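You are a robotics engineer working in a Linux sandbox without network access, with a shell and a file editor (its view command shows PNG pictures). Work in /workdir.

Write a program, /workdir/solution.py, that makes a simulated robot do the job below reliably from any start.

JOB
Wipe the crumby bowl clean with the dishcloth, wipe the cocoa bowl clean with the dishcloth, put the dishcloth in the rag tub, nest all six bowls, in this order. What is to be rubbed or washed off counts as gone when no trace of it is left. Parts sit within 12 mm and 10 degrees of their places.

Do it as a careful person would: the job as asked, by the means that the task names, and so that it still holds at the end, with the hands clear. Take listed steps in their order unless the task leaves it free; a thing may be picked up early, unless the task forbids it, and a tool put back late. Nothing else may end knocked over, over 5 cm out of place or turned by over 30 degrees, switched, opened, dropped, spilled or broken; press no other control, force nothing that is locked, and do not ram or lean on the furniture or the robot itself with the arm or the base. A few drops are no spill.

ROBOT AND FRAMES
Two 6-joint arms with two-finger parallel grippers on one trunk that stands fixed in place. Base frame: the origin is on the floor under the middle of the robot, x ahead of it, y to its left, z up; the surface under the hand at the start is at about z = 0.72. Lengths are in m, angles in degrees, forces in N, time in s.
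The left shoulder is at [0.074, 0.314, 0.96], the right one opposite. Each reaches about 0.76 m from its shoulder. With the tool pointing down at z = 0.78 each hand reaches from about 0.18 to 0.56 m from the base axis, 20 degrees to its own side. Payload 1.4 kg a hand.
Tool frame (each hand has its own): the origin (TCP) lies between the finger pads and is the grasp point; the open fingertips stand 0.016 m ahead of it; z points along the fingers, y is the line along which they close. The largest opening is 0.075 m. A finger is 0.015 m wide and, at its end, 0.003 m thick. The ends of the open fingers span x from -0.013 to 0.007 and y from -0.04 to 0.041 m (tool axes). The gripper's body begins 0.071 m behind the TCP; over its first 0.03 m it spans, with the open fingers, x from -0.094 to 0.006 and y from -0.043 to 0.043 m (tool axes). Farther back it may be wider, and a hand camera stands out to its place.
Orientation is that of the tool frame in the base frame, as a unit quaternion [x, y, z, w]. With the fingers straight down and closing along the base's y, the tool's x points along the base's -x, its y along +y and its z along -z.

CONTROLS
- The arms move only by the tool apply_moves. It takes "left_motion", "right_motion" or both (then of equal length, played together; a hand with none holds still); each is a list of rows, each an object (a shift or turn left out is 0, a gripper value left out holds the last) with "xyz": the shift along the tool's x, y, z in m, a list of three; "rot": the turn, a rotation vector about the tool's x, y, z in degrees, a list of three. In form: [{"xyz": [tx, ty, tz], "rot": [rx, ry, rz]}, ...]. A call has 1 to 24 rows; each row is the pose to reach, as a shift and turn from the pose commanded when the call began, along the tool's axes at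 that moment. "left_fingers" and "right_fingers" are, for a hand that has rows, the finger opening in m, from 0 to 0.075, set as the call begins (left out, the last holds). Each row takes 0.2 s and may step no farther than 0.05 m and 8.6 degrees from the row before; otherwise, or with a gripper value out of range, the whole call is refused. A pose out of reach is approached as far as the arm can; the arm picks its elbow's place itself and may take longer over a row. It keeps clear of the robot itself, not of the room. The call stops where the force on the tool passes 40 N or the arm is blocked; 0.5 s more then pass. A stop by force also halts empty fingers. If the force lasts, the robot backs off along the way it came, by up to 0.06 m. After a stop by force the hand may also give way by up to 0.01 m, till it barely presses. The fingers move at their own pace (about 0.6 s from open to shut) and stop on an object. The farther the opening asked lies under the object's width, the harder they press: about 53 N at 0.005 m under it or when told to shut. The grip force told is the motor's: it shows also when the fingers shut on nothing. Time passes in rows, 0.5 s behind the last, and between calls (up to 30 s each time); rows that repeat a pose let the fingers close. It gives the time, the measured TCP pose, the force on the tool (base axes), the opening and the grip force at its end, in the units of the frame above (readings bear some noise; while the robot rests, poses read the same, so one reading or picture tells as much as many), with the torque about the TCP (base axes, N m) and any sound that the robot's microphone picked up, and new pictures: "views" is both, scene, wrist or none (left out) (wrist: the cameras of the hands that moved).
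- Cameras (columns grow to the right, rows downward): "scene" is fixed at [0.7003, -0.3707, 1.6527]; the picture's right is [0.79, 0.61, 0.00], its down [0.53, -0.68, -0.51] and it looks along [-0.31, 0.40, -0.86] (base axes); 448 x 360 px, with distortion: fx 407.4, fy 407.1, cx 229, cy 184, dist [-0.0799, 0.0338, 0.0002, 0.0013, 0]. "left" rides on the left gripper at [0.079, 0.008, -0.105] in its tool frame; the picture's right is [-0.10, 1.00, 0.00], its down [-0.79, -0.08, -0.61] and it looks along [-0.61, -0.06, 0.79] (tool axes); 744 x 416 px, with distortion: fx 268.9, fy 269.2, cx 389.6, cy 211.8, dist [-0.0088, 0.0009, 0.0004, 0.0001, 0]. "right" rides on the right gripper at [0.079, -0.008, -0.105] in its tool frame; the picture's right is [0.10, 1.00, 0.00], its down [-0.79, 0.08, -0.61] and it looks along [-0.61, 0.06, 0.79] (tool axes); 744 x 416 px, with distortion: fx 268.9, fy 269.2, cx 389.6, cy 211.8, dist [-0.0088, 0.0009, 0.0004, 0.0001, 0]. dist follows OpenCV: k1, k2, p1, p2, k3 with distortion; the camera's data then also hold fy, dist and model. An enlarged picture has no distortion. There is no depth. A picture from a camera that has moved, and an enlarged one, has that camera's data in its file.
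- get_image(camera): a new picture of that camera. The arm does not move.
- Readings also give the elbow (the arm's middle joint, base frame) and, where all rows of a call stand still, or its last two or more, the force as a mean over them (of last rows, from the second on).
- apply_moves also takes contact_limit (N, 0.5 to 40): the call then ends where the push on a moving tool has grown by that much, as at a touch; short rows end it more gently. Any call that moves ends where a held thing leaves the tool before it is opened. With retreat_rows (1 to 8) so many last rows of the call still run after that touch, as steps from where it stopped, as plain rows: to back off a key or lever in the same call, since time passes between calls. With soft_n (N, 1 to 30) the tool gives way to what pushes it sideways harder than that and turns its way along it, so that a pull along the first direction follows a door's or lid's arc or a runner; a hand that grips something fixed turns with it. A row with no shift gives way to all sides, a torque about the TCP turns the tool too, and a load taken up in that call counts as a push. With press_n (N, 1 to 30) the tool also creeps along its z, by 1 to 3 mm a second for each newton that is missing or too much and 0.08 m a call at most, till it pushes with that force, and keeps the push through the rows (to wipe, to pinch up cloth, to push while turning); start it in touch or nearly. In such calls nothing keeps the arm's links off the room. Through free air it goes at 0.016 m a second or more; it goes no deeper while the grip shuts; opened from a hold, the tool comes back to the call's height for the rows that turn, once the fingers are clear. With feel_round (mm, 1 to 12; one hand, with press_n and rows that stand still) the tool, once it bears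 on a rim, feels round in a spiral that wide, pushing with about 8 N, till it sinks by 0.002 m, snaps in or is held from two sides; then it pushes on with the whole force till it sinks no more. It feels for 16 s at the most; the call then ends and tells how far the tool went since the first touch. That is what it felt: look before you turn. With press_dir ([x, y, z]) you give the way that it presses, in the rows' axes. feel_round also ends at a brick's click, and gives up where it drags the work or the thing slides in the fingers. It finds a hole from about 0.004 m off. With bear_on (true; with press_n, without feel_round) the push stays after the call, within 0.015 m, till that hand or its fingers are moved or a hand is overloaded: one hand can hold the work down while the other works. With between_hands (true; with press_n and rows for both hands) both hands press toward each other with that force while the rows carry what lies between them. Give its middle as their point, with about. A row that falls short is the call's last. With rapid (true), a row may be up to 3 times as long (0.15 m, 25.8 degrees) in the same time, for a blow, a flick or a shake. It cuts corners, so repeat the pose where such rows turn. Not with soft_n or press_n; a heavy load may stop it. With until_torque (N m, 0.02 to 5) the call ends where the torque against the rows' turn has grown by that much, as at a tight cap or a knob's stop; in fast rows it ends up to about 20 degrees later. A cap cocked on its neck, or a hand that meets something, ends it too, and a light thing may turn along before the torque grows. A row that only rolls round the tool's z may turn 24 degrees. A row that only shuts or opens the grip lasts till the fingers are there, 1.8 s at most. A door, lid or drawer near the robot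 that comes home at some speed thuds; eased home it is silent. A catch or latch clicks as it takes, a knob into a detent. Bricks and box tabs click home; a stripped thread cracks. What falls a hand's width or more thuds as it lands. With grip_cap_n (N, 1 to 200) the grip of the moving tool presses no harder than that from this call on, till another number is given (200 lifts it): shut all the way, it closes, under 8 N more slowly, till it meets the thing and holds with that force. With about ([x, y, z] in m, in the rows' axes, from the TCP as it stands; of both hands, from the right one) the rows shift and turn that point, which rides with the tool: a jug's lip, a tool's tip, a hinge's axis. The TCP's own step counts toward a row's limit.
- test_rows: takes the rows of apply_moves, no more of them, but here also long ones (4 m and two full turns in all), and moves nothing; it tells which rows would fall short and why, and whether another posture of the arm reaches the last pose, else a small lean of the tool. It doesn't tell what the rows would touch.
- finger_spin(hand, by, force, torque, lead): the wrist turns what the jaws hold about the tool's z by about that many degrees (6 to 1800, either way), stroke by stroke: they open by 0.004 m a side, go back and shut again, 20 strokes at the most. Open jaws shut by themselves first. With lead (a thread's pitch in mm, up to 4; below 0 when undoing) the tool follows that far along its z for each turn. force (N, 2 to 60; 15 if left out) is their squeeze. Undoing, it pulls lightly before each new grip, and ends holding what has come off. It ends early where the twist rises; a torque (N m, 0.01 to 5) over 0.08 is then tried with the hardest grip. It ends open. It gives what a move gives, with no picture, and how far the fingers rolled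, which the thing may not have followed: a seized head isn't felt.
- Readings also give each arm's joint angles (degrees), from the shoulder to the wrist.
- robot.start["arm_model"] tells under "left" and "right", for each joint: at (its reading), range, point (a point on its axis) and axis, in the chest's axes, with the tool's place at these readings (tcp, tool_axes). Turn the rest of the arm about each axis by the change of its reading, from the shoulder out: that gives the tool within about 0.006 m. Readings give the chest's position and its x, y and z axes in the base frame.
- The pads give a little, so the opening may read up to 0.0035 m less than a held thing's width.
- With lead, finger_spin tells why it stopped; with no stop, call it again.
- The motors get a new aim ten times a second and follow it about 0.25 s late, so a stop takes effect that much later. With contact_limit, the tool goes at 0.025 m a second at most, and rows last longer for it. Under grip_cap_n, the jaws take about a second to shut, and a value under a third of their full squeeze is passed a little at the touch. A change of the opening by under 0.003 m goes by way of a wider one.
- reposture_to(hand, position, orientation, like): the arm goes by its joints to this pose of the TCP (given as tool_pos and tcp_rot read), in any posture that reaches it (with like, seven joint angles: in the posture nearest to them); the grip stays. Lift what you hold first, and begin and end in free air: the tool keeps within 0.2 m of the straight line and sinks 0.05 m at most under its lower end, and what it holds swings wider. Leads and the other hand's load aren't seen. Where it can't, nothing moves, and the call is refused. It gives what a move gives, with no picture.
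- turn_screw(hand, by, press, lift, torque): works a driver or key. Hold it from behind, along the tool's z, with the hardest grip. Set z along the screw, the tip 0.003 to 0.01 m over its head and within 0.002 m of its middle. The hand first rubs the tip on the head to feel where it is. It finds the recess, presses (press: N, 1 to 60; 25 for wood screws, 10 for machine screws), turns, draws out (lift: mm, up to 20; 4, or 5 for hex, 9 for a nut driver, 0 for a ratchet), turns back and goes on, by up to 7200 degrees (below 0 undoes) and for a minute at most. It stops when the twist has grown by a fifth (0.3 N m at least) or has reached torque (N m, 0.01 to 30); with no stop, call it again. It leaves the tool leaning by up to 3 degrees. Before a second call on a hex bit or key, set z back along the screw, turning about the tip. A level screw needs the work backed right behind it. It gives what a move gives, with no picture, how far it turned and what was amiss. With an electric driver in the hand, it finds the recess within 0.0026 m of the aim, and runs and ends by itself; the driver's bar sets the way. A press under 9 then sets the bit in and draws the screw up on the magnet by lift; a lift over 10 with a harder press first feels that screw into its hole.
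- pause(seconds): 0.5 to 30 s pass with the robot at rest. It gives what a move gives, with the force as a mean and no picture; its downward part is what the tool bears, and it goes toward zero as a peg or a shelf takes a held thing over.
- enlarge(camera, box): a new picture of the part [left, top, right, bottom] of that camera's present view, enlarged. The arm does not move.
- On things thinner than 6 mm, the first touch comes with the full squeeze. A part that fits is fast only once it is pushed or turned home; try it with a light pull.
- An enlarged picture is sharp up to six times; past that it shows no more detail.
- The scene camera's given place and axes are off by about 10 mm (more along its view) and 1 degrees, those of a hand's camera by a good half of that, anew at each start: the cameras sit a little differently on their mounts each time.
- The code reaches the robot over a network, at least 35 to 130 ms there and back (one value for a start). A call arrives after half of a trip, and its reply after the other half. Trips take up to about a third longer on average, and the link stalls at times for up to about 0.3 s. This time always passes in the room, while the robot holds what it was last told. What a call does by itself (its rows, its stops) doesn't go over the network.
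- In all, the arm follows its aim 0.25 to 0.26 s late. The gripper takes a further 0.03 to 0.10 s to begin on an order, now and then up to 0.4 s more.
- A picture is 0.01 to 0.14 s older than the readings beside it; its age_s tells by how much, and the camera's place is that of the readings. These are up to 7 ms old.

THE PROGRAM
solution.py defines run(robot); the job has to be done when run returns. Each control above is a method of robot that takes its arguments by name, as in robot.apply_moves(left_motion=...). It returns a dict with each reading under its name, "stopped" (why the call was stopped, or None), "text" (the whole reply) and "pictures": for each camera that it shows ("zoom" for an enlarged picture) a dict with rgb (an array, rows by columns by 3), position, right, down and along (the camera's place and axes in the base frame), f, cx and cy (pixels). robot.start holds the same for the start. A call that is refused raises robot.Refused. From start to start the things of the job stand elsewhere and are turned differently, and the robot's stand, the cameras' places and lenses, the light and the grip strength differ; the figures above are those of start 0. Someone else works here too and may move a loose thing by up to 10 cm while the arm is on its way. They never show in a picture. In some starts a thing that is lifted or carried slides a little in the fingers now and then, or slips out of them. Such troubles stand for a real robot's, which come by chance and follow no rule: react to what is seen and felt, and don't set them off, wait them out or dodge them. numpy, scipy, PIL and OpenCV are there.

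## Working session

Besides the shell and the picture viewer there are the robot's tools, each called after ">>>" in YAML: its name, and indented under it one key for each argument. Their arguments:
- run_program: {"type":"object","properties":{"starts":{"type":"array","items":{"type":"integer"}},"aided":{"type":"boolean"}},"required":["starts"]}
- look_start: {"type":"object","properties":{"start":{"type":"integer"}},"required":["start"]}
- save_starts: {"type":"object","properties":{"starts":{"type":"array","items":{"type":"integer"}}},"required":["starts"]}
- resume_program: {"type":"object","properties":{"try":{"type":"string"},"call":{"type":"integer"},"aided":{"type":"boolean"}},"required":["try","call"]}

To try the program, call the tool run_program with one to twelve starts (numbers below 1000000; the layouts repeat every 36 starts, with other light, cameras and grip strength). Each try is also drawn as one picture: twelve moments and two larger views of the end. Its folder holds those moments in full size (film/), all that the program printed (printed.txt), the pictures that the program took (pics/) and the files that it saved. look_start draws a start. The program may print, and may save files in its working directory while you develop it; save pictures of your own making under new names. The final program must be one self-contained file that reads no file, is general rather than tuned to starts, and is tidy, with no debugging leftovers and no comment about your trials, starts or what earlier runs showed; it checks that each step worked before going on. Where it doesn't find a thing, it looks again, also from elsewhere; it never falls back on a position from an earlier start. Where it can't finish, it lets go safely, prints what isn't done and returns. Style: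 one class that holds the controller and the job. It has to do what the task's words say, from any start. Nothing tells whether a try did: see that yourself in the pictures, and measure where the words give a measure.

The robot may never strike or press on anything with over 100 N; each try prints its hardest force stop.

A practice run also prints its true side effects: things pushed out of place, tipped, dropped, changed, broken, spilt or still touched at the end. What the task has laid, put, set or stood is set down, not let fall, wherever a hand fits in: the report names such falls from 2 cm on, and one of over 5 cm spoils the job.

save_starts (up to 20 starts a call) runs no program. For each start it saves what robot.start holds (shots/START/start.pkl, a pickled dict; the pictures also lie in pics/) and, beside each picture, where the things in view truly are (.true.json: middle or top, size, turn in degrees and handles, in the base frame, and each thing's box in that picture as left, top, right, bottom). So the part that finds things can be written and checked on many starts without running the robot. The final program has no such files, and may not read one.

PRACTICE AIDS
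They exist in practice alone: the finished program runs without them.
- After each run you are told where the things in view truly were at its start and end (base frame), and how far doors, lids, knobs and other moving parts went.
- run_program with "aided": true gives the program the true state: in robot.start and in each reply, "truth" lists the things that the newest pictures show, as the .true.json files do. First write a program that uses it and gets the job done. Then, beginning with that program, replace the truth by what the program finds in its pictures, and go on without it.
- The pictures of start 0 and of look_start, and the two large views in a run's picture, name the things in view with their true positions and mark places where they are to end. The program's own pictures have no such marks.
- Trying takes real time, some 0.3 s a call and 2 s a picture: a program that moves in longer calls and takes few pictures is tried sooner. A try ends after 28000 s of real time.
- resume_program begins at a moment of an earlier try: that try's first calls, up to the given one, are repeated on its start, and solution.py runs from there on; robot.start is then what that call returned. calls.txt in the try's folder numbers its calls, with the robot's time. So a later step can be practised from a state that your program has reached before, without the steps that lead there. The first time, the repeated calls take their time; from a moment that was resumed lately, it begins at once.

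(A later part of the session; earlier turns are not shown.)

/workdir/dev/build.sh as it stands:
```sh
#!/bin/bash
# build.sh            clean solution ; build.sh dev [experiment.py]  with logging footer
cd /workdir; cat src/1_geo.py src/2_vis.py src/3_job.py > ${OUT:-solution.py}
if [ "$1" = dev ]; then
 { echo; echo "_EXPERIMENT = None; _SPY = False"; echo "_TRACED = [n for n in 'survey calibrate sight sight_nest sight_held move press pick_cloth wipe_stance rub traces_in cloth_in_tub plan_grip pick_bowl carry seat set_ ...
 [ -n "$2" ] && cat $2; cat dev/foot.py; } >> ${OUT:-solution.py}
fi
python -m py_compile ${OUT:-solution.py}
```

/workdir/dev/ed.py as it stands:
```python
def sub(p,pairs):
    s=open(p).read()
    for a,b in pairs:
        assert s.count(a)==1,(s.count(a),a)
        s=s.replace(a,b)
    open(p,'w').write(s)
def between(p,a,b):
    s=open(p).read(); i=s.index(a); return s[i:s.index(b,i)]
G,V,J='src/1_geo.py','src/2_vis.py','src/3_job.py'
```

```bash
cd /workdir && sed -n 400,760p src/3_job.py
```

```text
    def pinch_spot(self, cloth):
        """The spot deepest in the cloth where it lies on the table or on a floor, and the vessel it is in."""
        options = []
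        for step in np.ndindex(21, 21):
            spot = cloth.centre + 0.007 * level(np.array(step) - 10)
            depth = cv2.pointPolygonTest(cloth.edge, tuple((1000 * spot[:2]).tolist()), True) / 1000
            cost, within = apart(spot, cloth.centre) - 3 * min(depth, 0.025), None
            for name in set(VESSELS) & set(self.place):
                gap = apart(spot, self.place[name]) - RADIUS[name]
                within = name if gap < 0 else within
                cost += 2 * max(0.0, min(0.035 - gap, gap + RADIUS[name] * (1 - FLOOR_SHARE) + 0.02))
            options.append((cost, len(options), spot, within))
        return min(options)[2:]

    def pinch_rotation(self, hand, place, yaw, within):
        """The cost and rotation of the best way to stand on the cloth, closing along one of its sides."""
        outward, options = unit(level(place - SHOULDER[hand])), []
        for quarter in range(4):
            for skew in np.radians((0, -15, 15, -30, 30)):
                for lean in np.radians((0, 8, 16, 24, 34)):
                    rotation = pointing_down(yaw + skew + quarter * np.pi / 2, lean, outward)
                    poses = [(place + UP * (TABLE + lift), rotation) for lift in (0.02, 0.09, 0.14)]
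                    cost = (self.strain(hand, poses, 0.06 if within is None else 0.04, inside=[within])
                            + 2 * abs(skew) + lean * (3 + 6 * abs(rotation[:, 1] @ outward))
                            + 0.2 * abs(posture(hand, poses[0]).angles[5]))
                    options.append((cost, len(options), rotation))
        return min(options)[::2]

    def sight_cloth(self, view):
        self.sight_neighbours(view, CLOTH)
        cloth = find_cloth(view)
        if cloth:
            cloth.moved = apart(cloth.centre, self.place[CLOTH])
            self.note(CLOTH, cloth.centre)
        return cloth

    def pick_cloth(self, hand):
        """Pinches the cloth up by its middle, if it can be through all its layers."""
        pinches = 0
        for _ in range(10):
            self.known(CLOTH)
            cloth = self.sight_cloth(self.look_at(hand, CLOTH, fingers=0.06))
            if cloth is None:
                self.search(CLOTH)
            if cloth is None or (cloth.moved > 0.04 and cloth.whole < 0.97):
                continue
            spot, within = self.pinch_spot(cloth)
            cost, rotation = self.pinch_rotation(hand, spot, cloth.yaw, within)
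            if cost > 15:
                raise RuntimeError("the dishcloth is out of reach")
            self.travel(hand, (spot + UP * (TABLE + 0.12), rotation), 0.06 if within is None else 0.04)
            cloth = self.sight_cloth(self.look(hand))
            if cloth is None or cloth.moved > 0.03:
                continue
            if cloth.whole > 0.9:
                spot = (spot + self.pinch_spot(cloth)[0]) / 2
            rotation = turn([*self.error[hand][1:], 0.0]).T @ rotation
            self.go(hand, (spot + UP * (TABLE + self.error[hand][0] + 0.032), rotation), 0.02)
            self.press(hand, 7 + min(pinches, 3) * 2, [self.pose(hand)] * 12)
            self.press(hand, 5 + min(pinches, 3) * 2, [self.pose(hand)] * 2, **{f"{hand}_fingers": 0.0})
            pinches += 1
            if self.opening(hand) > (0.003 if pinches < 3 else 0.001):
                self.holding[hand] = CLOTH
            else:
                self.grip(hand, 0.03)
            self.go(hand, (spot + UP * (TABLE + 0.15), rotation))
            if self.holding[hand]:
                return
        raise RuntimeError("the dishcloth cannot be picked up")

    def wipe_pose(self, hand, name, stance, offset, lift):
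        """Fingertips at offset from the bowl's middle; a leaning hand swings more than it shifts."""
        yaw, lean = stance
        outward = unit(level(self.place[name] - SHOULDER[hand]))
        rotation = pointing_down(yaw, lean + min(9.0 * lean, 3.0) * (offset @ outward), outward)
        return self.place[name] + offset + UP * (TABLE + 0.005 + lift) - FINGERTIP * rotation[:, 2], rotation

    def wipe_stance(self, hand, name):
        """Yaw and lean with which the hand gets all over the bowl's floor, or None."""
        outward = unit(level(self.place[name] - SHOULDER[hand]))
        offsets = [turn(UP * angle) @ outward * self.stroke_radius(name) for angle in np.arange(4) * np.pi / 2]
        now, options = self.pose(hand)[1], []
        for yaw in np.arctan2(outward[1], outward[0]) + np.radians(np.arange(-105, 106, 15)):
            for lean in np.radians((0, 7, 14, 20)):
                poses = [self.wipe_pose(hand, name, (yaw, lean), offset, 0.0) for offset in offsets]
                poses.append(self.wipe_pose(hand, name, (yaw, lean), np.zeros(3), 0.11))
                cost = self.strain(hand, poses, 0.005, inside=[name])
                if cost < 10:
                    cost += 4 * lean + 0.3 * np.linalg.norm(turn_vector(now.T @ poses[-1][1]))
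                    options.append((cost, (yaw, lean)))
        return min(options)[1] if options else None

    @staticmethod
    def stroke_radius(name):
        return RADIUS[name] * FLOOR_SHARE - 0.021

    def wipe(self, name):
        """Rubs the bowl's floor in circles till a close look shows no trace; true if it then shows none."""
        hand, stances, traces, rounds, rubbed = self.wiper, [], [], 0, True

        def hover():
            stances.append(self.wipe_stance(hand, name))
            return stances[-1] and self.wipe_pose(hand, name, stances[-1], np.zeros(3), 0.11)

        for _ in range(10):
            if not self.holding[hand]:
                self.pick_cloth(hand)
            if not self.hover_over(hand, name, hover):
                self.put_aside(hand)
                self.bring_within_reach(name)
                continue
            rubbed = self.holding[hand] and self.rub(hand, name, stances[-1], traces, wary=rubbed)
            if rubbed:
                traces, all_seen = self.traces_in(name, rounds)
                rounds += 1
                if (all_seen and not len(traces)) or rounds == 4:
                    return all_seen and not len(traces)
        raise RuntimeError(f"the {name} cannot be wiped")

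    def rub(self, hand, name, stance, traces, wary):
        """One round of wiping from the hover, drawn towards the traces; false if it was not done.

        It is left undone if a last look shows the bowl elsewhere or, when wary, does not show it.
        """
        middle, expected = np.zeros(3), self.place[name]
        self.go(hand, self.wipe_pose(hand, name, stance, middle, 0.065))
        seen = self.sight(self.look(hand), name, seen=0.25)
        done = (seen or not wary) and apart(self.place[name], expected) < 0.02 and self.holding[hand]
        if done:
            self.go(hand, self.wipe_pose(hand, name, stance, middle, 0.008 + self.error[hand][0]), 0.02)
            done = self.press(hand, 5, [self.pose(hand)] * 4)
        bias = np.clip(0.25 * np.mean(traces, axis=0), -0.008, 0.008) if len(traces) else middle
        for sense in (1, -1):
            if done and self.holding[hand]:
                lift = self.pose(hand)[0][2] - self.wipe_pose(hand, name, stance, middle, 0.0)[0][2]
                offsets = [min(1.0, row / 4, (24 - row) / 5)
                           * (bias + self.stroke_radius(name) * heading(sense * row * 0.7)) for row in range(1, 25)]
                done = self.press(hand, 5, [self.wipe_pose(hand, name, stance, offset, lift) for offset in offsets])
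        hover = self.wipe_pose(hand, name, stance, middle, 0.11)
        self.go(hand, hover)
        self.settle(hand, hover, 0.012)
        return bool(done and self.holding[hand])

    def traces_in(self, name, rounds):
        """Where close looks find specks on the bowl's floor, and whether they saw all of it."""
        looks = [(self.wiper, -0.8), (self.wiper, 0.8), (OTHER[self.wiper], 0.0)]
        reach, unseen = RADIUS[name] * (FLOOR_SHARE + 0.15), True
        while looks:
            plans = [self.outlook(hand, self.place[name] + UP * TABLE, 0.7 * RADIUS[name], 0.28 + 0.01 * rounds, aside)
                     for hand, aside in looks]
            index = int(np.argmin([cost + (1 - rounds) * (aside == 0) for (cost, _), (_, aside) in zip(plans, looks)]))
            (cost, pose), hand = plans[index], looks.pop(index)[0]
            if cost >= 10:
                continue
            self.travel(hand, pose)
            view = self.look(hand)
            fit = self.sight(view, name)
            if fit is None:
                continue
            pixels = project(view, tilted(fit.centre - UP * HEIGHT[name] + reach * ring(16), fit.tilt, view.pivot))
            size = view.rgb.shape[1::-1]
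            box = np.r_[pixels.min(0).clip(0, size), pixels.max(0).clip(0, size)].astype(int)
            if min(box[2:] - box[:2]) < 30:
                continue
            picture = self.robot.enlarge(camera=hand, box=box.tolist())["pictures"]["zoom"]
            traces, hidden = find_traces(self.view_of(hand, (picture, self.pose(hand), self.opening(hand))), name, fit)
            unseen = unseen & hidden
            if len(traces) or unseen.mean() < 0.02:
                return traces, True
        return [], False

    def tub_poses(self, hand):
        """Poses over and in the tub, the latter as deep as the hand fits."""
        place, now = self.place[TUB], self.pose(hand)[1]
        outward, options = unit(level(place - SHOULDER[hand])), []
        for yaw in np.arctan2(outward[1], outward[0]) + np.radians(np.arange(-105, 106, 15)):
            for lean in np.radians((0, 10, 18, 26, 32, 38, 44)):
                rotation = pointing_down(yaw, lean, outward)
                for lift in (0.02, 0.032, 0.044, 0.056):
                    low = place + UP * (TABLE + lift) - FINGERTIP * rotation[:, 2], rotation
                    high = shifted(low, UP * (0.135 - lift) - outward * 0.015 * lean)
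                    cost = self.strain(hand, [low, high], 0.028, inside=[TUB])
                    sight_line = unit(place + UP * rim_height(TUB) - high[0] - rotation @ self.mount[hand])
                    cost += (2 * lean + 50 * lift + 0.3 * np.linalg.norm(turn_vector(now.T @ rotation))
                             + 6 * max(0.0, sight_line[2] + 0.7))
                    options.append((cost, len(options), high, low))
        cost, _, high, low = min(options)
        if cost > 17:
            raise RuntimeError("the rag tub is out of reach")
        return high, low

    def hoist_pose(self, hand, rotation):
        """A pose high over the tub, from which even the unfolded cloth hangs clear of the rim."""
        outward, options = unit(level(self.place[TUB] - SHOULDER[hand])), []
        for lift in (0.3, 0.26, 0.22, 0.18, 0.14):
            for extra in np.radians((0, 10, 20, 30, 40)):
                leaning = turn(np.cross(outward, UP) * extra) @ rotation
                pose = self.place[TUB] + UP * (TABLE + lift) - FINGERTIP * leaning[:, 2], leaning
                options.append((self.strain(hand, [pose], 0.005) + 2 * extra - 25 * lift, len(options), pose))
        return min(options)[2]

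    def stow_cloth(self):
        """Lowers the cloth onto the tub's floor; true once all of it is seen to be inside."""
        hand = self.wiper
        for _ in range(5):
            if not self.holding[hand]:
                if apart(self.place[CLOTH], self.place[TUB]) < RADIUS[TUB] and self.cloth_in_tub(hand):
                    return True
                self.pick_cloth(hand)
            self.hover_over(hand, TUB, lambda: self.tub_poses(hand)[0])
            expected, (high, low) = self.place[TUB], self.tub_poses(hand)
            if self.holding[hand]:
                top = self.hoist_pose(hand, high[1])
                self.move(hand, line(self.pose(hand), top) + [top] * 2 + line(top, high, 0.025))
                self.sight(self.look(hand), TUB)
            if self.holding[hand] and apart(self.place[TUB], expected) < 0.02:
                self.go(hand, shifted(low, self.place[TUB] - expected + UP * self.error[hand][0]), 0.02)
                self.let_go(hand, 0.028)
                self.go(hand, high, 0.03)
                if self.cloth_in_tub(hand):
                    return True
        if self.holding[hand]:
            raise RuntimeError("the dishcloth cannot be put in the rag tub")
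        return False

    def let_go(self, hand, opening):
        self.grip(hand, opening)
        self.holding[hand] = None

    def cloth_in_tub(self, hand):
        """True if the cloth shows inside the tub's rim and nowhere round it."""
        for afresh in (False, True):
            view = self.look_at(hand, TUB, 0.02, 0.075, distance=0.25, afresh=afresh)
            fit = self.sight(view, TUB)
            if fit:
                mouth = np.zeros_like(view.clear)
                cv2.fillConvexPoly(mouth, project(view, fit.rim).astype(np.int32), 1)
                around = cv2.dilate(mouth, np.ones((61, 61))) - cv2.dilate(mouth, np.ones((7, 7)))
                red = cloth_mask(view)
                if (red * mouth).sum() > 0.04 * mouth.sum() and (red * around).sum() < 0.01 * mouth.sum():
                    return True
        return False

    # ------------------------------------------------------------ the bowls

    def on_table(self, name, spot):
        low, high = self.table
        margin = 0.4 * RADIUS[name] * np.array([1.0, 1.0, 0.0])
        return spot[0] > PLATFORM_FRONT + 0.06 and (low + margin <= spot).all() and (spot <= high - margin).all()

    def free_spots(self, name, gap=0.018, movable=()):
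        """Spots among the things where this one could stand, each with the movable things in its way."""
        low, high = self.table
        spots = []
        for x in np.arange(low[0], high[0], 0.01):
            for y in np.arange(low[1], high[1], 0.01):
                spot = np.array([x, y, 0.0])
                blockers = [other for other, place in self.place.items()
                            if other != name and apart(spot, place) < RADIUS[name] + RADIUS[other] + gap]
                if all(other in movable for other in blockers) and self.on_table(name, spot):
                    spots.append((spot, blockers))
        return spots

    def elbow_room(self, name, spot):
        return min(apart(spot, place) - RADIUS[name] - RADIUS[other]
                   for other, place in self.place.items() if other != name)

    def bring_within_reach(self, name):
        """If the wiping hand cannot get at the bowl, moves it closer, and first what stands in the way."""
        for _ in range(8):
            if apart(self.known(name), SHOULDER[self.wiper]) > 0.56:
                self.look_round(name)
            if apart(self.place[name], SHOULDER[self.wiper]) < 0.605 and self.wipe_stance(self.wiper, name):
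                return
            move = self.next_move(name, 0.018) or self.next_move(name, 0.008)
            if move is None:
                break
            self.transfer(*move)
        raise RuntimeError(f"the {name} cannot be brought within reach of the cloth")

    def next_move(self, name, gap):
        """The bowl to move, and where to, for the named one to get near the wiping hand; None if there is no room."""
        here, movable = self.place[name], [other for other in BOWLS[2:] if other in self.place]
        spots = [(spot, blockers) for spot, blockers in self.free_spots(name, gap, movable)
                 if 0.28 < apart(spot, SHOULDER[self.wiper]) < 0.585 and spot[0] > 0.27 and apart(spot, here) > 0.02]
        rooms = {other: [aside for aside, _ in self.free_spots(other, gap)
                         if min(apart(aside, shoulder) for shoulder in SHOULDER.values()) < 0.6] for other in movable}
        for spot, blockers in sorted(spots, key=lambda option: apart(option[0], here) + 0.15 * len(option[1])):
            if not blockers:
                return name, spot
            left = [[aside for aside in rooms[other] if apart(aside, spot) > RADIUS[name] + RADIUS[other] + 2 * gap]
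                    for other in blockers]
            if all(left):
                other = blockers[0]
                return other, min(left[0], key=lambda aside: apart(aside, self.place[other])
                                  - 6 * min(0.035, self.elbow_room(other, aside)))
        return None

    def look_round(self, name):
        """Takes the places of a bowl and its neighbours from one picture."""
        for _ in range(3):
            view = self.look_at(self.nearest_hand(name), name, 0.03, distance=0.33)
            if self.sight(view, name):
                return self.sight_neighbours(view, name)
            self.search(name)

    def plan_grip(self, name, centre, goal):
        """The hand, azimuth, side and lean for a grip on the rim that also suits the goal."""
        azimuths, options = np.radians(np.arange(0, 360, 15)), []
        at_goal = self.nest if apart(goal, self.place[CRUMBY]) < 0.03 else ()
        for hand in SHOULDER:
            if max(apart(SHOULDER[hand], centre), apart(SHOULDER[hand], goal)) > 0.82:
                continue
            for side in (1, -1):
                ends = []
                for azimuth in azimuths:
                    pose = rim_grip(name, goal + UP * rim_height(name), azimuth, side, FLARE[name])
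                    ends.append((self.strain(hand, [pose, shifted(pose, 0.095 * UP)], 0.014, ignore=(name, *at_goal)),
                                 posture(hand, pose).angles[5]))
                for extra in np.radians((0, 7, 14, 20)):
                    for azimuth in azimuths:
                        pose = rim_grip(name, centre, azimuth, side, FLARE[name] + extra)
                        cost = self.strain(hand, [pose, shifted(pose, 0.085 * UP), self.grip_hover(pose)],
                                           self.grip_opening(name), care=5, ignore=(name,)) + 9 * extra
                        roll = posture(hand, pose).angles[5]
                        cost += min(end + 0.25 * abs(roll - end_roll) for end, end_roll in ends)
                        dislike = sum(1.5 for failed in self.failed_grips
                                      if failed[:2] == (name, hand) and np.cos(failed[2] - azimuth) > 0.8)
                        if cost < 12:
                            options.append((cost + dislike + 0.5 * apart(SHOULDER[hand], centre),
                                            hand, azimuth, side, FLARE[name] + extra))
        if not options:
            raise RuntimeError(f"the {name} is out of reach")
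        return min(options)[1:]

    @staticmethod
    def grip_opening(name):
        return 0.032 if name == TINY else 0.038

    @staticmethod
    def grip_hover(pose):
        return shifted(backed(pose, 0.055), 0.05 * UP)

    def pick_bowl(self, name, goal):
        """Takes the bowl by its rim and lifts it clear; gives the hand, or None if it has to be tried again."""
        centre = self.known(name) + UP * rim_height(name)
        hand, azimuth, side, lean = self.plan_grip(name, centre, goal)
        grip = rim_grip(name, centre, azimuth, side, lean)
        self.travel(hand, self.grip_hover(grip), self.grip_opening(name))
        for stage, leeway in ((0.04, 0.04), (0.0, 0.014)):
            fit = self.sight(self.look(hand), name)
            if fit is None or apart(fit.centre, centre) > leeway:
                self.go(hand, self.grip_hover(grip))
                if fit is None:
                    self.failed_grips.append((name, hand, azimuth))
                    self.relocate(hand, name)
                return None
            centre = fit.centre
            position, rotation = rim_grip(name, centre, azimuth, side, lean)
            grip = position, turn([*fit.tilt, 0.0]).T @ rotation
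            self.go(hand, backed(grip, stage), 0.025 if stage else 0.012)
```

```bash
cd /workdir && sed -n 760,1100p src/3_job.py; cat dev/foot.py dev/x_nest.py
```

```text
            self.go(hand, backed(grip, stage), 0.025 if stage else 0.012)
        if self.pose(hand)[0][2] > grip[0][2] + 0.009:
            self.failed_grips.append((name, hand, azimuth))
            self.go(hand, self.grip_hover(grip), 0.025)
            self.look_round(name)
            return None
        self.settle(hand, grip)
        self.grip(hand, 0.0)
        grasp = np.array([PAD_MIDDLE, 0.0, FINGERTIP + 2 * BEAD - BITE[name], -side * FLARE[name], 0.0])
        self.holding[hand] = name
        self.load = SimpleNamespace(name=name, grasp=grasp, width=self.opening(hand), droop=0.0)
        away = sum(unit(level(centre - place)) * np.clip(RADIUS[name] + RADIUS[other] + 0.01 - apart(centre, place),
                                                         0.0, 0.015)
                   for other, place in self.place.items() if other not in (name, CLOTH) and not self.nested(other))
        clear = shifted(self.pose(hand), away + 0.004 * UP)
        self.move(hand, line(self.pose(hand), clear, 0.01) + line(clear, shifted(clear, 0.021 * UP), 0.01))
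        if self.holding[hand]:
            self.sight_held(hand, self.look(hand))
        if self.secure(hand):
            return hand
        self.failed_grips.append((name, hand, azimuth))
        self.put_aside(hand)
        return None

    @property
    def in_hand(self):
        """Rim centre and upward axis of the held bowl in the tool frame."""
        centre, axes = held_bowl(self.load.name, self.load.grasp)
        return centre, axes[:, 2]

    def held_centre(self, hand):
        position, rotation = self.pose(hand)
        return position + rotation @ self.in_hand[0]

    def sight_held(self, hand, view):
        """Measures how the bowl sits in the fingers, and hides it in the view.

        A narrower opening tells that it has slid, and is then looked for farther off.
        """
        load, (position, rotation) = self.load, self.pose(hand)
        slid = self.opening(hand) < load.width - 0.0005
        fit = find_held(view, (position, rotation), load.name, np.r_[PAD_MIDDLE, 0.0, load.grasp[2:]], 1 + 2 * slid)
        if fit.score > 0.45 and abs(abs(fit.state[3]) - FLARE[load.name]) < 0.3 and fit.state[2] < 0.009:
            load.grasp, load.width = fit.state, self.opening(hand)
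        centre, axes = held_bowl(load.name, load.grasp)
        body = [ring(24) * RADIUS[load.name] * share - UP * HEIGHT[load.name] * depth
                for share, depth in ((1.0, 0.0), (0.82, 0.55), (FLOOR_SHARE + 0.04, 1.0))]
        hide(view, position + (centre + np.vstack(body) @ axes.T) @ rotation.T, margin=3)

    def secure(self, hand):
        """True if the bowl is still firmly held; one that may have swung down is reckoned to hang by its rim."""
        load = self.load
        if self.holding[hand] and self.opening(hand) < load.width - 0.0005:
            self.sight_held(hand, self.look(hand))
        if self.opening(hand) < max(0.0032, load.width - 0.0012):
            load.droop, load.grasp[2] = 1.8 * RADIUS[load.name] - HEIGHT[load.name], 0.008
        return bool(self.holding[hand]) and not load.droop

    def holding_pose(self, rotation, centre):
        """The pose nearest this rotation that holds the bowl level with its rim's centre here."""
        rotation = turn(righting(rotation @ self.in_hand[1])) @ rotation
        return centre - rotation @ self.in_hand[0], rotation

    def carrying_height(self, hand, start, end):
        """The rim's height at which the held bowl safely clears what stands along this way."""
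        name, way = self.load.name, [start + (end - start) * t for t in np.linspace(0, 1, 12)]
        beneath = [HEIGHT[other] for other, place in self.place.items() if other != name
                   and min(apart(point, place) for point in way) < RADIUS[name] + RADIUS[other] + 0.012]
        return rim_height(name) + self.error[hand][0] + max(beneath, default=0.0) + self.load.droop + 0.028

    def carry(self, hand, goal, among):
        """Carries the held bowl, no higher than needed, to above the goal; false if it did not get there."""
        name, here = self.load.name, self.held_centre(hand)
        height = UP * self.carrying_height(hand, here, goal)
        lifted = level(here) + height
        lifted[0] = max(lifted[0], min(PLATFORM_FRONT + RADIUS[name] + 0.02, lifted[0] + 0.025))
        start = shifted(self.pose(hand), lifted - here)
        upright, options = righting(start[1] @ self.in_hand[1]), []
        for yaw in np.radians(np.arange(-195, 196, 15)):
            count = int(max(apart(here, goal) / 0.03, abs(yaw) / 0.11, np.linalg.norm(upright) / 0.06)) + 2
            shares = np.arange(1, count + 1) / count
            rotations = [turn(UP * yaw * t) @ turn(upright * t) @ start[1] for t in shares]
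            path = [(lifted + (goal + height - lifted) * t - rotation @ self.in_hand[0], rotation)
                    for t, rotation in zip(shares, rotations)]
            seat = self.holding_pose(rotations[-1], goal + UP * rim_height(name))
            cost = (1.5 * self.strain(hand, [seat, path[-1], backed(seat, 0.05)], 0.014, ignore=among)
                    + 0.5 * self.strain(hand, path[::2], 0.006, ignore=among) + 0.2 * abs(yaw))
            options.append((cost, yaw, path))
        return self.move(hand, line(self.pose(hand), start, 0.02) + min(options)[2])

    def transfer(self, name, spot=None):
        """Moves a bowl to a spot on the table or, without one, into the nest; true if it was set down there."""
        hand = self.pick_bowl(name, self.place[CRUMBY] if spot is None else spot)
        if hand is None:
            return False
        for _ in range(6):
            arrived = self.carry(hand, *((self.place[CRUMBY], self.nest) if spot is None else (spot, ())))
            if arrived and self.secure(hand):
                if spot is not None:
                    self.stand(hand, spot)
                if spot is not None or self.seat(hand):
                    return True
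            if not self.secure(hand):
                break
        self.put_aside(hand)
        return False

    def find_nest_beside(self, hand):
        """With a bowl held over the nest, steps aside till it no longer hides the nest; a fit or None."""
        name, start, here = self.load.name, self.pose(hand), self.held_centre(hand)
        inward, tries = unit(level(here - start[0])), []
        for shift in (0.0, 0.025, 0.05, 0.075, 0.1):
            for rise in (0.0, 0.04, 0.08):
                lift = max(rise, self.carrying_height(hand, here, here + inward * shift) - here[2])
                pose = shifted(start, inward * shift + UP * lift)
                hidden = max(0.0, RADIUS[name] - shift - rise * np.tan(FLARE[name]))
                tries.append((self.strain(hand, [pose], 0.006) + 40 * hidden + 12 * rise + 4 * shift, len(tries), pose))
        poses = [min(tries)[2]] + [shifted(start, 0.05 * UP + 0.1 * turn(UP * angle) @ inward)
                                   for angle in (np.pi / 2, np.pi, -np.pi / 2)]
        for pose in poses:
            if self.strain(hand, [pose], 0.006) < 10:
                high = shifted(self.pose(hand), UP * min(0.02, max(0.0, pose[0][2] - self.pose(hand)[0][2])))
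                self.move(hand, line(self.pose(hand), high) + line(high, pose, 0.03))
                if not self.secure(hand):
                    break
                view = self.look(hand)
                self.sight_held(hand, view)
                fit = self.sight_nest(view, self.nest)
                if fit:
                    return fit
        return None

    def seat_pose(self, hand, nest):
        """The pose that sets the held bowl in the innermost one, tipped and shifted to leave the finger room."""
        name = self.load.name
        error = turn([*nest.tilt, 0.0])
        _, rotation = self.holding_pose(error @ self.pose(hand)[1], nest.centre)
        inward, tip = unit(level(rotation @ self.in_hand[0])), 0.05
        rotation = turn(np.cross(UP, inward) * tip) @ rotation
        centre = nest.centre + self.nest_seat(name) + 0.002 * inward + UP * tip * FLOOR_SHARE * RADIUS[name]
        return centre - rotation @ self.in_hand[0], error.T @ rotation

    def nest_seat(self, name):
        """Where a bowl's rim belongs in the nest: halfway between the middles of the outermost and the next."""
        rank = BOWLS.index(name)
        return 0.5 * level(self.nest[BOWLS[rank - 1]]) + UP * (HEIGHT[name] - HEIGHT[CRUMBY] + rank * SHEET)

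    def seat(self, hand):
        """Lowers the held bowl into the nest, steering by the rims; false if the nest is not below it."""
        expected = self.place[CRUMBY]
        first = nest = self.find_nest_beside(hand)
        if nest is None or apart(nest.centre, expected) > 0.025:
            return False
        hover = HEIGHT[self.load.name] + 0.02
        for gap in (hover, 0.028, 0.012):
            seat = self.seat_pose(hand, nest)
            now, above = self.pose(hand), shifted(seat, UP * gap)
            over = shifted(above, UP * max(0.0, now[0][2] - above[0][2]) * (gap == hover))
            arrived = self.move(hand, line(now, over, 0.03 if gap == hover else 0.012) + line(over, above, 0.02))
            if not self.secure(hand):
                return False
            view = self.look(hand)
            self.sight_held(hand, view)
            guess = np.r_[nest.centre, nest.tilt]
            fit = fit_rims(view, self.rims_of(self.nest), guess, guess, np.array([4, 4, 2, 8, 8]) / 1000, 0.005)
            if not arrived or (fit.seen > 0.15 and fit.score < 0.5 * min(0.5, fit.seen / 0.6)):
                self.go(hand, shifted(seat, UP * hover), 0.02)
                return False
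            if fit.seen > 0.2 and apart(fit.centre, first.centre) < 0.009:
                nest = fit
        self.set_down(hand, self.seat_pose(hand, nest))
        return True

    def stand(self, hand, spot):
        """Sets the held bowl on the table; one that hangs by its rim is laid back as it comes down."""
        seat = self.holding_pose(self.pose(hand)[1], spot + UP * (rim_height(self.load.name) + self.error[hand][0]))
        if self.load.droop:
            self.go(hand, shifted(seat, UP * self.load.droop + 0.4 * level(spot - seat[0])), 0.02)
        self.set_down(hand, seat)

    def set_down(self, hand, seat):
        """Lowers the held bowl till it bears, opens just enough and draws out along its wall."""
        self.go(hand, shifted(seat, 0.005 * UP), 0.012)
        self.settle(hand, shifted(seat, 0.005 * UP), 0.008)
        for _ in range(6):
            before = self.pose(hand)[0][2]
            self.go(hand, (np.r_[seat[0][:2], before - 0.004], seat[1]), 0.003, touching=True)
            if not self.holding[hand] or (before - self.pose(hand)[0][2] < 0.002 and before < seat[0][2] + 0.008):
                break
        rest = self.pose(hand)[0]
        self.let_go(hand, self.opening(hand) + 0.009)
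        self.lead[hand] = np.clip(self.lead[hand], -self.lag[hand], self.lag[hand])
        clear = backed((rest, self.pose(hand)[1]), BITE[self.load.name] + 0.008)
        for _ in range(3):
            if self.move(hand, line(self.pose(hand), clear, 0.007) + line(clear, shifted(clear, 0.04 * UP), 0.02)):
                break

    def put_aside(self, hand):
        """Sets what the hand holds on the nearest free spot of the table, and lifts the hand clear."""
        name = self.holding[hand]
        if name is None:
            self.go(hand, shifted(self.pose(hand), 0.05 * UP))
            return
        here = self.place[name]
        spots = [spot for spot, _ in self.free_spots(name) or self.free_spots(name, 0.0)
                 if 0.26 < apart(spot, SHOULDER[hand]) < 0.6]
        spot = min(spots, key=lambda spot: apart(spot, here) - 3 * min(0.04, self.elbow_room(name, spot)), default=here)
        if name != CLOTH and self.elbow_room(name, here) > 0 and self.on_table(TINY, here):
            spot = here
        if name == CLOTH:
            rotation = self.pinch_rotation(hand, spot, 0.0, None)[1]
            self.travel(hand, (spot + UP * (TABLE + 0.15), rotation))
            self.go(hand, (spot + UP * (TABLE + 0.028), rotation), 0.03)
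            self.let_go(hand, 0.05)
            self.go(hand, (spot + UP * (TABLE + 0.13), rotation))
            return
        for _ in range(3):
            if not self.holding[hand] or apart(spot, self.place[name]) < 0.005 or self.carry(hand, spot, ()):
                break
        self.stand(hand, spot) if self.holding[hand] else self.put_aside(hand)

    def read_nest(self, view, name):
        """Measures where each rim lies in the nest; true, and the bowl is counted in, if its own is among them."""
        nest = {**self.nest, name: self.nest_seat(name)}
        whole = self.sight_nest(view, nest)
        if whole is None:
            return False
        for span in (0.013, 0.005):
            fits = {other: find_rims(view, lone_rim(other), whole.centre + offset, span, (0.0015, 0.003),
                                     np.r_[0.0, whole.tilt], 2)[0] for other, offset in nest.items()}
            if fits[name].score < 0.5:
                fits[name] = find_rims(view, lone_rim(name), whole.centre + nest[name], 0.025, (0.008, 0.1),
                                       np.r_[0.0, whole.tilt])[0]
            if min(fits[name].score, fits[CRUMBY].score + 0.15) < 0.5:
                return False
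            for other, fit in fits.items():
                if fit.score > 0.5:
                    nest[other] = level(fit.rim.mean(axis=0) - fits[CRUMBY].rim.mean(axis=0)) + UP * nest[other][2]
            guess = np.r_[fits[CRUMBY].centre, whole.tilt]
            whole = fit_rims(view, self.rims_of(nest), guess, guess, np.array([10, 10, 6, 40, 40]) / 1000, 0.004)
        self.nest = nest
        for other in nest:
            self.note(other, whole.centre)
        return True

    def off_centre(self, name):
        """How far a nested bowl is from the middle of the outermost or of the next one."""
        return max(apart(self.nest[name], self.nest[other]) for other in (CRUMBY, BOWLS[BOWLS.index(name) - 1]))

    def nudge(self, name, seat):
        """Lowers the shut fingers into the innermost bowl and opens them till one has pushed it to this seat."""
        expected, flare, options = self.place[name], FLARE[name], []
        way, opening = unit(level(seat - self.nest[name])), min(0.075, 2 * apart(seat, self.nest[name]) + 0.014)
        wall = seat + way * (RADIUS[name] - 3.5 * BEAD) - 0.012 * (UP + np.tan(flare) * way)
        for hand, side, lean in product(SHOULDER, (1, -1), np.radians((0, 8, 16, 24, 32))):
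            outward = unit(level(expected - SHOULDER[hand]))
            rotation = pointing_down(np.arctan2(way[1], way[0]) - side * np.pi / 2, lean, outward)
            tip = np.array([-0.003, side * (opening / 2 + 0.003), FINGERTIP])
            pose = expected + UP * rim_height(CRUMBY) + wall - rotation @ tip, rotation
            cost = self.strain(hand, [pose, shifted(pose, 0.075 * UP)], 0.0, inside=self.nest) + 4 * lean
            options.append((cost + 2 * apart(self.pose(hand)[0], expected), len(options), hand, tip, pose))
        cost, _, hand, tip, pose = min(options)
        if cost > 12:
            return
        self.travel(hand, shifted(pose, 0.075 * UP), 0.0)
        nest = self.sight_nest(self.look(hand), self.nest)
        if nest is None or apart(nest.centre, expected) > 0.035:
            return
        error, normal = turn([*nest.tilt, 0.0]), np.cos(flare) * way - np.sin(flare) * UP
        pose = nest.centre + wall - pose[1] @ tip, error.T @ pose[1]
        above = shifted(pose, 0.035 * UP)
        if self.move(hand, line(self.pose(hand), above) + line(above, pose, 0.012)):
            self.settle(hand, pose, 0.005)
            position, rotation = self.pose(hand)
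            gap = (nest.centre + wall - position - error @ rotation @ tip) @ normal
            opening += 2 * gap / abs(error @ rotation[:, 1] @ normal)
            self.grip(hand, float(np.clip(opening, 0.004, min(0.075, 1.4 * RADIUS[name]))))
            self.grip(hand, 0.0)
        self.go(hand, shifted(self.pose(hand), 0.07 * UP), 0.025)

    def make_room(self):
        """Slides the outermost bowl, while it is empty, away from one that could hardly be gripped beside it."""
        for name in BOWLS[2:] * 2:
            here, centre = self.place[CRUMBY], self.known(name) + UP * rim_height(name)
            if apart(here, centre) > RADIUS[CRUMBY] + RADIUS[name] + 0.06:
                continue
            hand, *grip = self.plan_grip(name, centre, here)
            others = [other for other in self.place if other != CRUMBY]
            if self.clearance(hand, rim_grip(name, centre, *grip), self.grip_opening(name), ignore=others) < 0.022:
                shift = max((0.03 * turn(UP * angle) @ unit(level(here - centre)) for angle in (0.0, -0.6, 0.6)),
                            key=lambda shift: self.elbow_room(CRUMBY, here + shift))
                if self.elbow_room(CRUMBY, here + shift) > 0.02 and self.on_table(CRUMBY, here + shift):
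                    self.nudge(CRUMBY, shift)
                    self.look_round(CRUMBY)

    def sits_in_nest(self, name):
        """Looks into the nest, and nudges the bowl till it sits in the middle; false if it is not in there."""
        misses = nudges = 0
        while misses < 3:
            hand = min(SHOULDER, key=lambda hand: apart(self.pose(hand)[0], self.place[CRUMBY]))
            view = self.look_at(hand, CRUMBY, 0.0, 0.075, distance=0.27 + 0.02 * misses, afresh=misses > 0)
            if not self.read_nest(view, name):
                misses += 1
                if misses == 2 and not self.sight_nest(view, self.nest):
                    self.search(CRUMBY)
            elif self.off_centre(name) < 0.0065 + 0.0007 * nudges or nudges == 4:
                self.sight_neighbours(view, CRUMBY)
                return True
            else:
                self.nudge(name, self.nest_seat(name))
                nudges += 1
        if name not in self.nest:
            self.search(name)
        return name in self.nest

    def nest_bowls(self):
        """Puts each bowl into the next larger one; true if all are then seen to sit in the middle."""
        self.make_room()
        for name in BOWLS[1:]:
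            for _ in range(8):
                seated = self.transfer(name)
                if (seated or apart(self.place[name], self.place[CRUMBY]) < RADIUS[CRUMBY]) and self.sits_in_nest(name):
                    break
            else:
                raise RuntimeError(f"the {name} does not sit in the nest")
        return max(self.off_centre(name) for name in BOWLS[1:]) < 0.012


def run(robot):
    BowlJob(robot).run()


# ======== dev footer
import pickle as _pk, time as _tm, traceback as _tb
_dbg = open('dbg.txt', 'w', buffering=1)
def _fmt(v):
    if isinstance(v, SimpleNamespace):
        if hasattr(v, 'score') and hasattr(v, 'centre'): return f"fit{np.round(v.centre*1000,1).tolist()} tilt{np.round(np.degrees(v.tilt),1).tolist()} s{v.score:.2f} v{v.seen:.2f}"
        if hasattr(v, 'area'): return f"cloth{np.round(v.centre[:2],3)} a{v.area:.4f} w{v.whole:.2f}"
        return 'view'
    if isinstance(v, np.ndarray): return str(np.round(v, 3).tolist()) if v.size <= 6 else f'arr{len(v)}'
    if isinstance(v, dict): return '{' + '; '.join(f'{k[:6]}:{_fmt(x)}' for k, x in v.items()) + '}'
    if isinstance(v, (tuple, list)): return '(' + ', '.join(_fmt(x) for x in v[:6]) + ')'
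    if isinstance(v, (float, np.floating)): return f'{v:.3f}'
    return str(v)[:40]
class _Rec:
    def __init__(s, robot):
        s._r = robot; s.start = robot.start; s.Refused = robot.Refused; s.n = 0; s.truth = {}; s.t = 0
        s.f = open('log.pkl', 'wb') if getattr(robot, 'replay', False) is not True else None
        s._put('start', {}, robot.start)
    def _put(s, name, k, r):
        for t in r.get('truth') or []:
            if 'centre' in t and (('bowl' in t['name']) or 'tub' in t['name'] or 'cloth' in t['name']):
                key = CLOTH if 'cloth' in t['name'] else min(VESSELS, key=lambda n: abs(2 * RADIUS[n] - t['size'][0]))
                s.truth[key] = t
        s.t = r.get('time', s.t)
        if s.f:
            r = dict(r); r['pictures'] = {c: dict(p, rgb=None) for c, p in (r.get('pictures') or {}).items()}
            _pk.dump((name, k, r), s.f); s.f.flush()
    def __getattr__(s, name):
        def call(**k):
            r = getattr(s._r, name)(**k); s.n += 1; s._put(name, k, r)
            odd = r.get('stopped') or [f'{a}: {b}' for a, b in r.items() if 'out of reach' in a]
            if odd: print(s.n, '!!', str(odd)[:230], file=_dbg)
            for a, b in r.items():
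                if 'sound' in a or 'heard' in a: print(s.n, 'SOUND', a, b, file=_dbg)
            return r
        return call
def _trace(name):
    f = getattr(BowlJob, name)
    def g(self, *a, **k):
        rb = self.robot; n0 = rb.n
        r = f(self, *a, **k); extra = ''
        if _SPY and name in ('let_go', 'set_down'): rb.get_image(camera='scene')
        nm = next((x for x in a if isinstance(x, str) and x in RADIUS), None)
        if name == 'sight' and r is not None and nm in rb.truth:
            extra = f"err{np.round((r.centre - rb.truth[nm]['centre'] - UP * (HEIGHT[nm] / 2 - BEAD)) * 1000, 1).tolist()}"
        if name in ('read_nest', 'nudge', 'sits_in_nest', 'set_down', 'let_go') and CRUMBY in rb.truth:
            c = np.array(rb.truth[CRUMBY]['centre'])
            extra = f'TRUE {c[:2].tolist()} ' + ' '.join(f"{np.round((np.array(rb.truth[b]['centre']) - c) * 1000).astype(int).tolist()}t{rb.truth[b]['tilt']}" for b in BOWLS[1:] if b in rb.truth and apart(rb.truth[b]['centre'], c) < .06)
        shown = _fmt(r)
        if name in ('sits_in_nest', 'read_nest'): shown += ' ' + ' '.join(f"{np.round(x[:2] * 1000).astype(int).tolist()}" for n, x in self.nest.items() if n != CRUMBY)
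        if name in ('sight_nest', 'seat_pose') and (r is not None) and CRUMBY in rb.truth:
            ft = r if name == 'sight_nest' else a[1]; shown = _fmt(ft); extra = f"err{np.round((ft.centre - rb.truth[CRUMBY]['centre'] - UP * (HEIGHT[CRUMBY] / 2 - BEAD)) * 1000, 1).tolist()}"
        if name == 'sight_held': extra = f"p{np.round(self.load.grasp[:3] * 1000, 1).tolist()} a{np.round(np.degrees(self.load.grasp[3:]), 1).tolist()} w{self.opening(a[0])} F{self.reading[a[0] + '_grip_force']}"
        if name == 'move': shown = f"{r} err{np.round((self.pose(a[0])[0] - a[1][-1][0]) * 1000, 1).tolist()} z{self.pose(a[0])[0][2]} w{self.opening(a[0])}"; a = a[:1]
        if name == 'press': shown = f"{r} {self.pose(a[0])[0].tolist()} F{self.reading[a[0] + '_force']} w{self.opening(a[0])}"; a = a[:2]
        if name == 'survey': extra = ' '.join(f"{n[:3]}{np.round((p - rb.truth[n]['centre'])[:2] * 1000).astype(int).tolist() if n in rb.truth else np.round(p[:2], 3).tolist()}" for n, p in self.place.items())
        if name in ('sight', 'sight_nest'): extra += ' E' + ' '.join(f'{e[0] * 1000:.0f},{np.degrees(e[1]):.1f},{np.degrees(e[2]):.1f}' for e in [a[0].error])
        if name == 'secure' and r: return r
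        if name == 'calibrate': extra = _fmt(self.mount[a[0]] * 1000)
        print(f"{n0}-{rb.n} t{rb.t:.0f} {name}", *[_fmt(x) for x in a if isinstance(x, (str, float, int))], '->', shown, extra, file=_dbg)
        return r
    setattr(BowlJob, name, g)
for _n in _TRACED: _trace(_n)
def run(robot):
    try: (_EXPERIMENT or BowlJob.run)(BowlJob(_Rec(robot)))
    except Exception: _tb.print_exc(file=_dbg); raise
    print('cpu', round(_tm.process_time()), file=_dbg)
def _nest(job):
    try:
        job.survey(VESSELS + (CLOTH,))
        job.nest_bowls()
    except (RuntimeError, job.robot.Refused) as trouble:
        print('STOP', trouble)
    job.clear_hands()
_EXPERIMENT = _nest
_SPY = True
```

```bash
cd /workdir && PYTHONPATH=dev python - <<'E'
from ed import *
sub(J,[("ignore=others) < 0.022:","ignore=others) < 0.018:")])
E
dev/build.sh && export OMP_NUM_THREADS=1 && nproc && sed -n 1,80p dev/fake.py
```

```text
1
"""kinematic fake robot + mocked vision, for testing planners on all layouts"""
import sys, os, pickle, json, time, importlib.util, numpy as np
from types import SimpleNamespace as NS
os.system('OUT=/tmp/clean.py dev/build.sh')
spec=importlib.util.spec_from_file_location('S','/tmp/clean.py'); S=importlib.util.module_from_spec(spec); spec.loader.exec_module(S)
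from scipy.spatial.transform import Rotation
def truth(s):
    T={}
    for c in ('scene','left','right'):
        for t in json.load(open(f'shots/{s}/pics/000_{c}.true.json'))['things']:
            if 'tub' in t['name']: T[S.TUB]=S.level(t.get('top') or t['centre'])
            if 'bowl' in t['name']:
                T[min(S.BOWLS,key=lambda n:abs(2*S.RADIUS[n]-t['size'][0]))]=S.level(t['centre'])
            if 'cloth' in t['name']: T[S.CLOTH]=S.level(t['centre'])
    return T
class Refused(Exception): pass
class Fake:
    Refused=Refused
    def __init__(s,n):
        s.start=pickle.load(open(f'shots/{n%36}/start.pkl','rb')); s.T=truth(n%36); g=np.random.default_rng(n); s.T={k:p+S.level(g.normal(size=2))*0.008*(n>=36) for k,p in s.T.items()}; s.r=dict(s.start); s.t=0; s.calls=0; s.pics=0; s.ev=[]
        s.cmd={h:(np.array(s.r[h+'_tool_pos']),Rotation.from_quat(s.r[h+'_tcp_rot']).as_matrix()) for h in S.SHOULDER}
        s.q={h:S.posture(h,s.cmd[h]).angles for h in s.cmd}; s.job=None; s.gap=1; s.free=99; s.ct=0
    def apply_moves(s,**k):
        s.calls+=1; h='left' if 'left_motion' in k else 'right'; rows=k[h+'_motion']; p,R=s.cmd[h]; assert 1<=len(rows)<=24,len(rows)
        dt=0.2*len(rows)+0.5; s.t+=dt; s.ct+=dt*(S.CLOTH in s.job.holding.values())
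        last=(p,R)
        for r in rows:
            pose=(p+R@r['xyz'],R@S.turn(np.radians(r['rot'])))
            assert np.linalg.norm(pose[0]-last[0])<=0.05 and np.degrees(np.linalg.norm(S.turn_vector(last[1].T@pose[1])))<=8.6,('row',)
            last=pose; f=S.freedom(h,pose)
            if f<s.free: s.free=f; s.free_at=s.where()
            q=S.posture(h,pose).angles; s.q[h]=np.clip(s.q[h],q-S.JOINT_LAG,q+S.JOINT_LAG)
            w=s.where()
            if s.job.place and w.split('>')[-2:][0] in ('travel','park','carry'):
                g=s.job.clearance(h,pose,s.r[h+'_gripper_width'],ignore=s.job.nest if 'carry' in w else ())
                if g<s.gap: s.gap=g; s.gap_at=w
        s.cmd[h]=last; m=S.pose_of(h,s.q[h])
        if 'press_n' in k: m=(np.r_[m[0][:2],0.741],m[1]); s.cmd[h]=S.shifted(m,-0.011*S.UP); s.q[h]=S.posture(h,m).angles
        if 'set_down' in s.where() and s.job.holding[h] in S.BOWLS:
            z=(m[0]+m[1]@s.job.in_hand[0])[2]; m=S.shifted(m,S.UP*max(0,S.rim_height(s.job.holding[h])+0.002-z))
        s.r=dict(s.r,stopped=None); s.r[h+'_tool_pos']=m[0].tolist(); s.r[h+'_tcp_rot']=Rotation.from_matrix(m[1]).as_quat().tolist()
        if h+'_fingers' in k: s.r[h+'_gripper_width']=max(0.005,k[h+'_fingers'])
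        return s.r
    def where(s):
        f=sys._getframe(); out=[]
        while f:
            if f.f_code.co_filename=='/tmp/clean.py': out.append(f.f_code.co_name)
            f=f.f_back
        return '>'.join(n for n in out[::-1] if n not in ('run','send','go','<lambda>'))
class Job(S.BowlJob):
    def snapshot(s,h): s.robot.pics+=1; s.lasthand=h; return None
    def calibrate(s,h,shots): s.mount[h]=np.array([0.079,0,-0.105])
    def view_of(s,h,shot): return NS(pivot=None)
    def things_in(s,v): return [(0.9,n,p) for n,p in s.robot.T.items()]
    def fit(s,n,p): return NS(centre=S.level(p)+S.UP*S.rim_height(n),tilt=np.zeros(2),normal=S.UP,score=.9,seen=.9)
    def sight(s,v,n,**k): s.note(n,s.robot.T[n]); return s.fit(n,s.robot.T[n])
    def sight_nest(s,v,nest): return s.fit(S.CRUMBY,s.robot.T[S.CRUMBY])
    def read_nest(s,v,n):
        s.nest[n]=s.nest_seat(n)+(0 if n in s.nest else 0.009*S.heading(np.random.uniform(0,7))); s.place[n]=s.place[S.CRUMBY]; return True
    def nudge(s,n,seat):
        c=s.robot.calls; super().nudge(n,seat); s.robot.ev.append('nN'[n==S.CRUMBY] if s.robot.calls>c else 'NONE')
        if n==S.CRUMBY and s.robot.calls>c: s.robot.T[n]=s.robot.T[n]+0.8*seat
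    def sight_held(s,*a): return True
    def set_down(s,h,seat):
        n=s.holding[h]; super().set_down(h,seat); s.robot.T[n]=s.place[n]+S.level(np.random.normal(size=2))*0.005
        if S.apart(s.place[n],s.place[S.CRUMBY])>.03 or n==S.CRUMBY: s.robot.ev.append(f'{n[:4]}->{np.round(s.place[n][:2],2)}')
    def plan_grip(s,*a,**k):
        r=super().plan_grip(*a,**k); s.robot.ev.append(f'{r[0][0]}{np.degrees(r[3]):.0f}'); return r
    def wipe_stance(s,*a):
        r=super().wipe_stance(*a); s.st=r; return r
    def rub(s,h,n,st,t,wary): s.robot.ev.append(f'w{np.degrees(st[1]):.0f}'); return super().rub(h,n,st,t,wary)
    def tub_poses(s,h):
        r=super().tub_poses(h); s.tp=r; return r
    def traces_in(s,n,r):
        try: return super().traces_in(n,r)
        except TypeError: s.robot.ev.append('L'+s.lasthand[0]); return [],True
    def cloth_in_tub(s,h):
        s.look_at(h,S.TUB,0.02,0.075,distance=0.25); lo=s.tp[1]; s.robot.ev.append(f'tub{np.degrees(np.arccos(-lo[1][2,2])):.0f}/{(lo[0]+.016*lo[1][:,2])[2]-.72:.3f}'); s.place[S.CLOTH]=s.place[S.TUB]; return True
if __name__=='__main__':
    for n in map(int,sys.argv[1:] or range(36)):
```

```bash
cd /workdir && cat dev/t_gap.py; ls runs | tail -30
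```

```text
import sys; sys.path.insert(0,'dev')
from fake import *
for n in map(int,sys.argv[1:] or range(36)):
    rb=Fake(n); j=Job(rb); rb.job=j
    for k,p in rb.T.items(): j.note(k,p)
    j.mount={h:np.array([0.079,0,-0.105]) for h in S.SHOULDER}; j.survey([S.TUB]); j.make_room(); out=[''.join(e for e in rb.ev if e[0]=='N')]
    for name in S.BOWLS[1:]:
        c=j.place[name]+S.UP*S.rim_height(name)
        h,az,side,lean=S.BowlJob.plan_grip(j,name,c,j.place[S.CRUMBY]); pose=S.rim_grip(name,c,az,side,lean)
        gap=min(j.clearance(h,p,j.grip_opening(name),ignore=(name,)) for p in (pose,S.backed(pose,.02),S.backed(pose,.04)))
        P=dict(j.place); far={k:p for k,p in P.items()}
        pts,r=S.hand_balls(h,pose,j.grip_opening(name)); g2=min((np.maximum(np.hypot(*(pts[:,:2]-p[:2]).T)-S.RADIUS[k],pts[:,2]-S.TABLE-S.HEIGHT[k])-r).min() for k,p in P.items() if k not in (name,S.CLOTH))
        out.append(f'{name[:3]} {h[0]}{np.degrees(az):3.0f}{side:+d} l{np.degrees(lean):.0f} g{gap*1000:.0f}/{g2*1000:.0f} f{S.freedom(h,pose):.0f}')
        j.nest[name]=j.nest_seat(name); j.place[name]=j.place[S.CRUMBY]
    print(n,' | '.join(out),flush=True)
010_start23
010_start3
010_start5
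011_start0
011_start10
011_start17
011_start20
011_start3
011_start5
012_start1
012_start15
012_start17
012_start2
012_start20
012_start24
012_start29
012_start35
012_start7
012_start8
013_start15
013_start2
013_start20
013_start24
013_start29
014_start15
014_start17
014_start2
015_start17
015_start20
015_start9
```

```bash
cd /workdir && export OMP_NUM_THREADS=1 && time python dev/fake.py 10 17 23 15 31 12 5 2>&1 | cut -c1-260
```

```text
10 cpu10 t257/50 n172 p67 free6.0  gap22  w0 Lr w0 Lr tub10/0.020 l19 N r29 n l29 n l25 n l21 n l19 n 
17 cpu9 t289/50 n180 p69 free6.0  gap8  w0 Lr w0 Lr tub10/0.020 r19 N r19 N r29 n l29 n l25 n l21 n r19 n 
23 cpu8 t252/49 n171 p67 free6.0  gap25  w7 Lr w0 Lr tub10/0.020 l29 l19 N r29 n l29 n l25 n l21 n l19 n 
15 cpu8 t266/50 n176 p69 free3.7  gap25  w7 Lr w0 Lr tub10/0.020 l19 N l19 N l29 n l29 n l25 n l21 n l19 n 
31 cpu9 t257/50 n170 p67 free5.2  gap23  w0 Lr w0 Lr tub10/0.020 l29 l25 l19 N l25 r29 n l29 n l25 n l21 n l19 n 
12 cpu9 t273/50 n175 p68 free5.3  gap33  w20 Lr w0 Lr tub18/0.020 l29 r19 N l29 r29 n l29 n l25 n l21 n r19 n 
5 cpu11 t280/49 n174 p68 free4.3  gap38  w20 Lr w0 Lr tub10/0.020 l19 N l19 r29 n l29 n l25 n l21 n l19 n 
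real	1m3.700s
user	1m3.529s
sys	0m0.103s
```

```bash
cd /workdir && dev/build.sh dev
```

```text
(no output)
```

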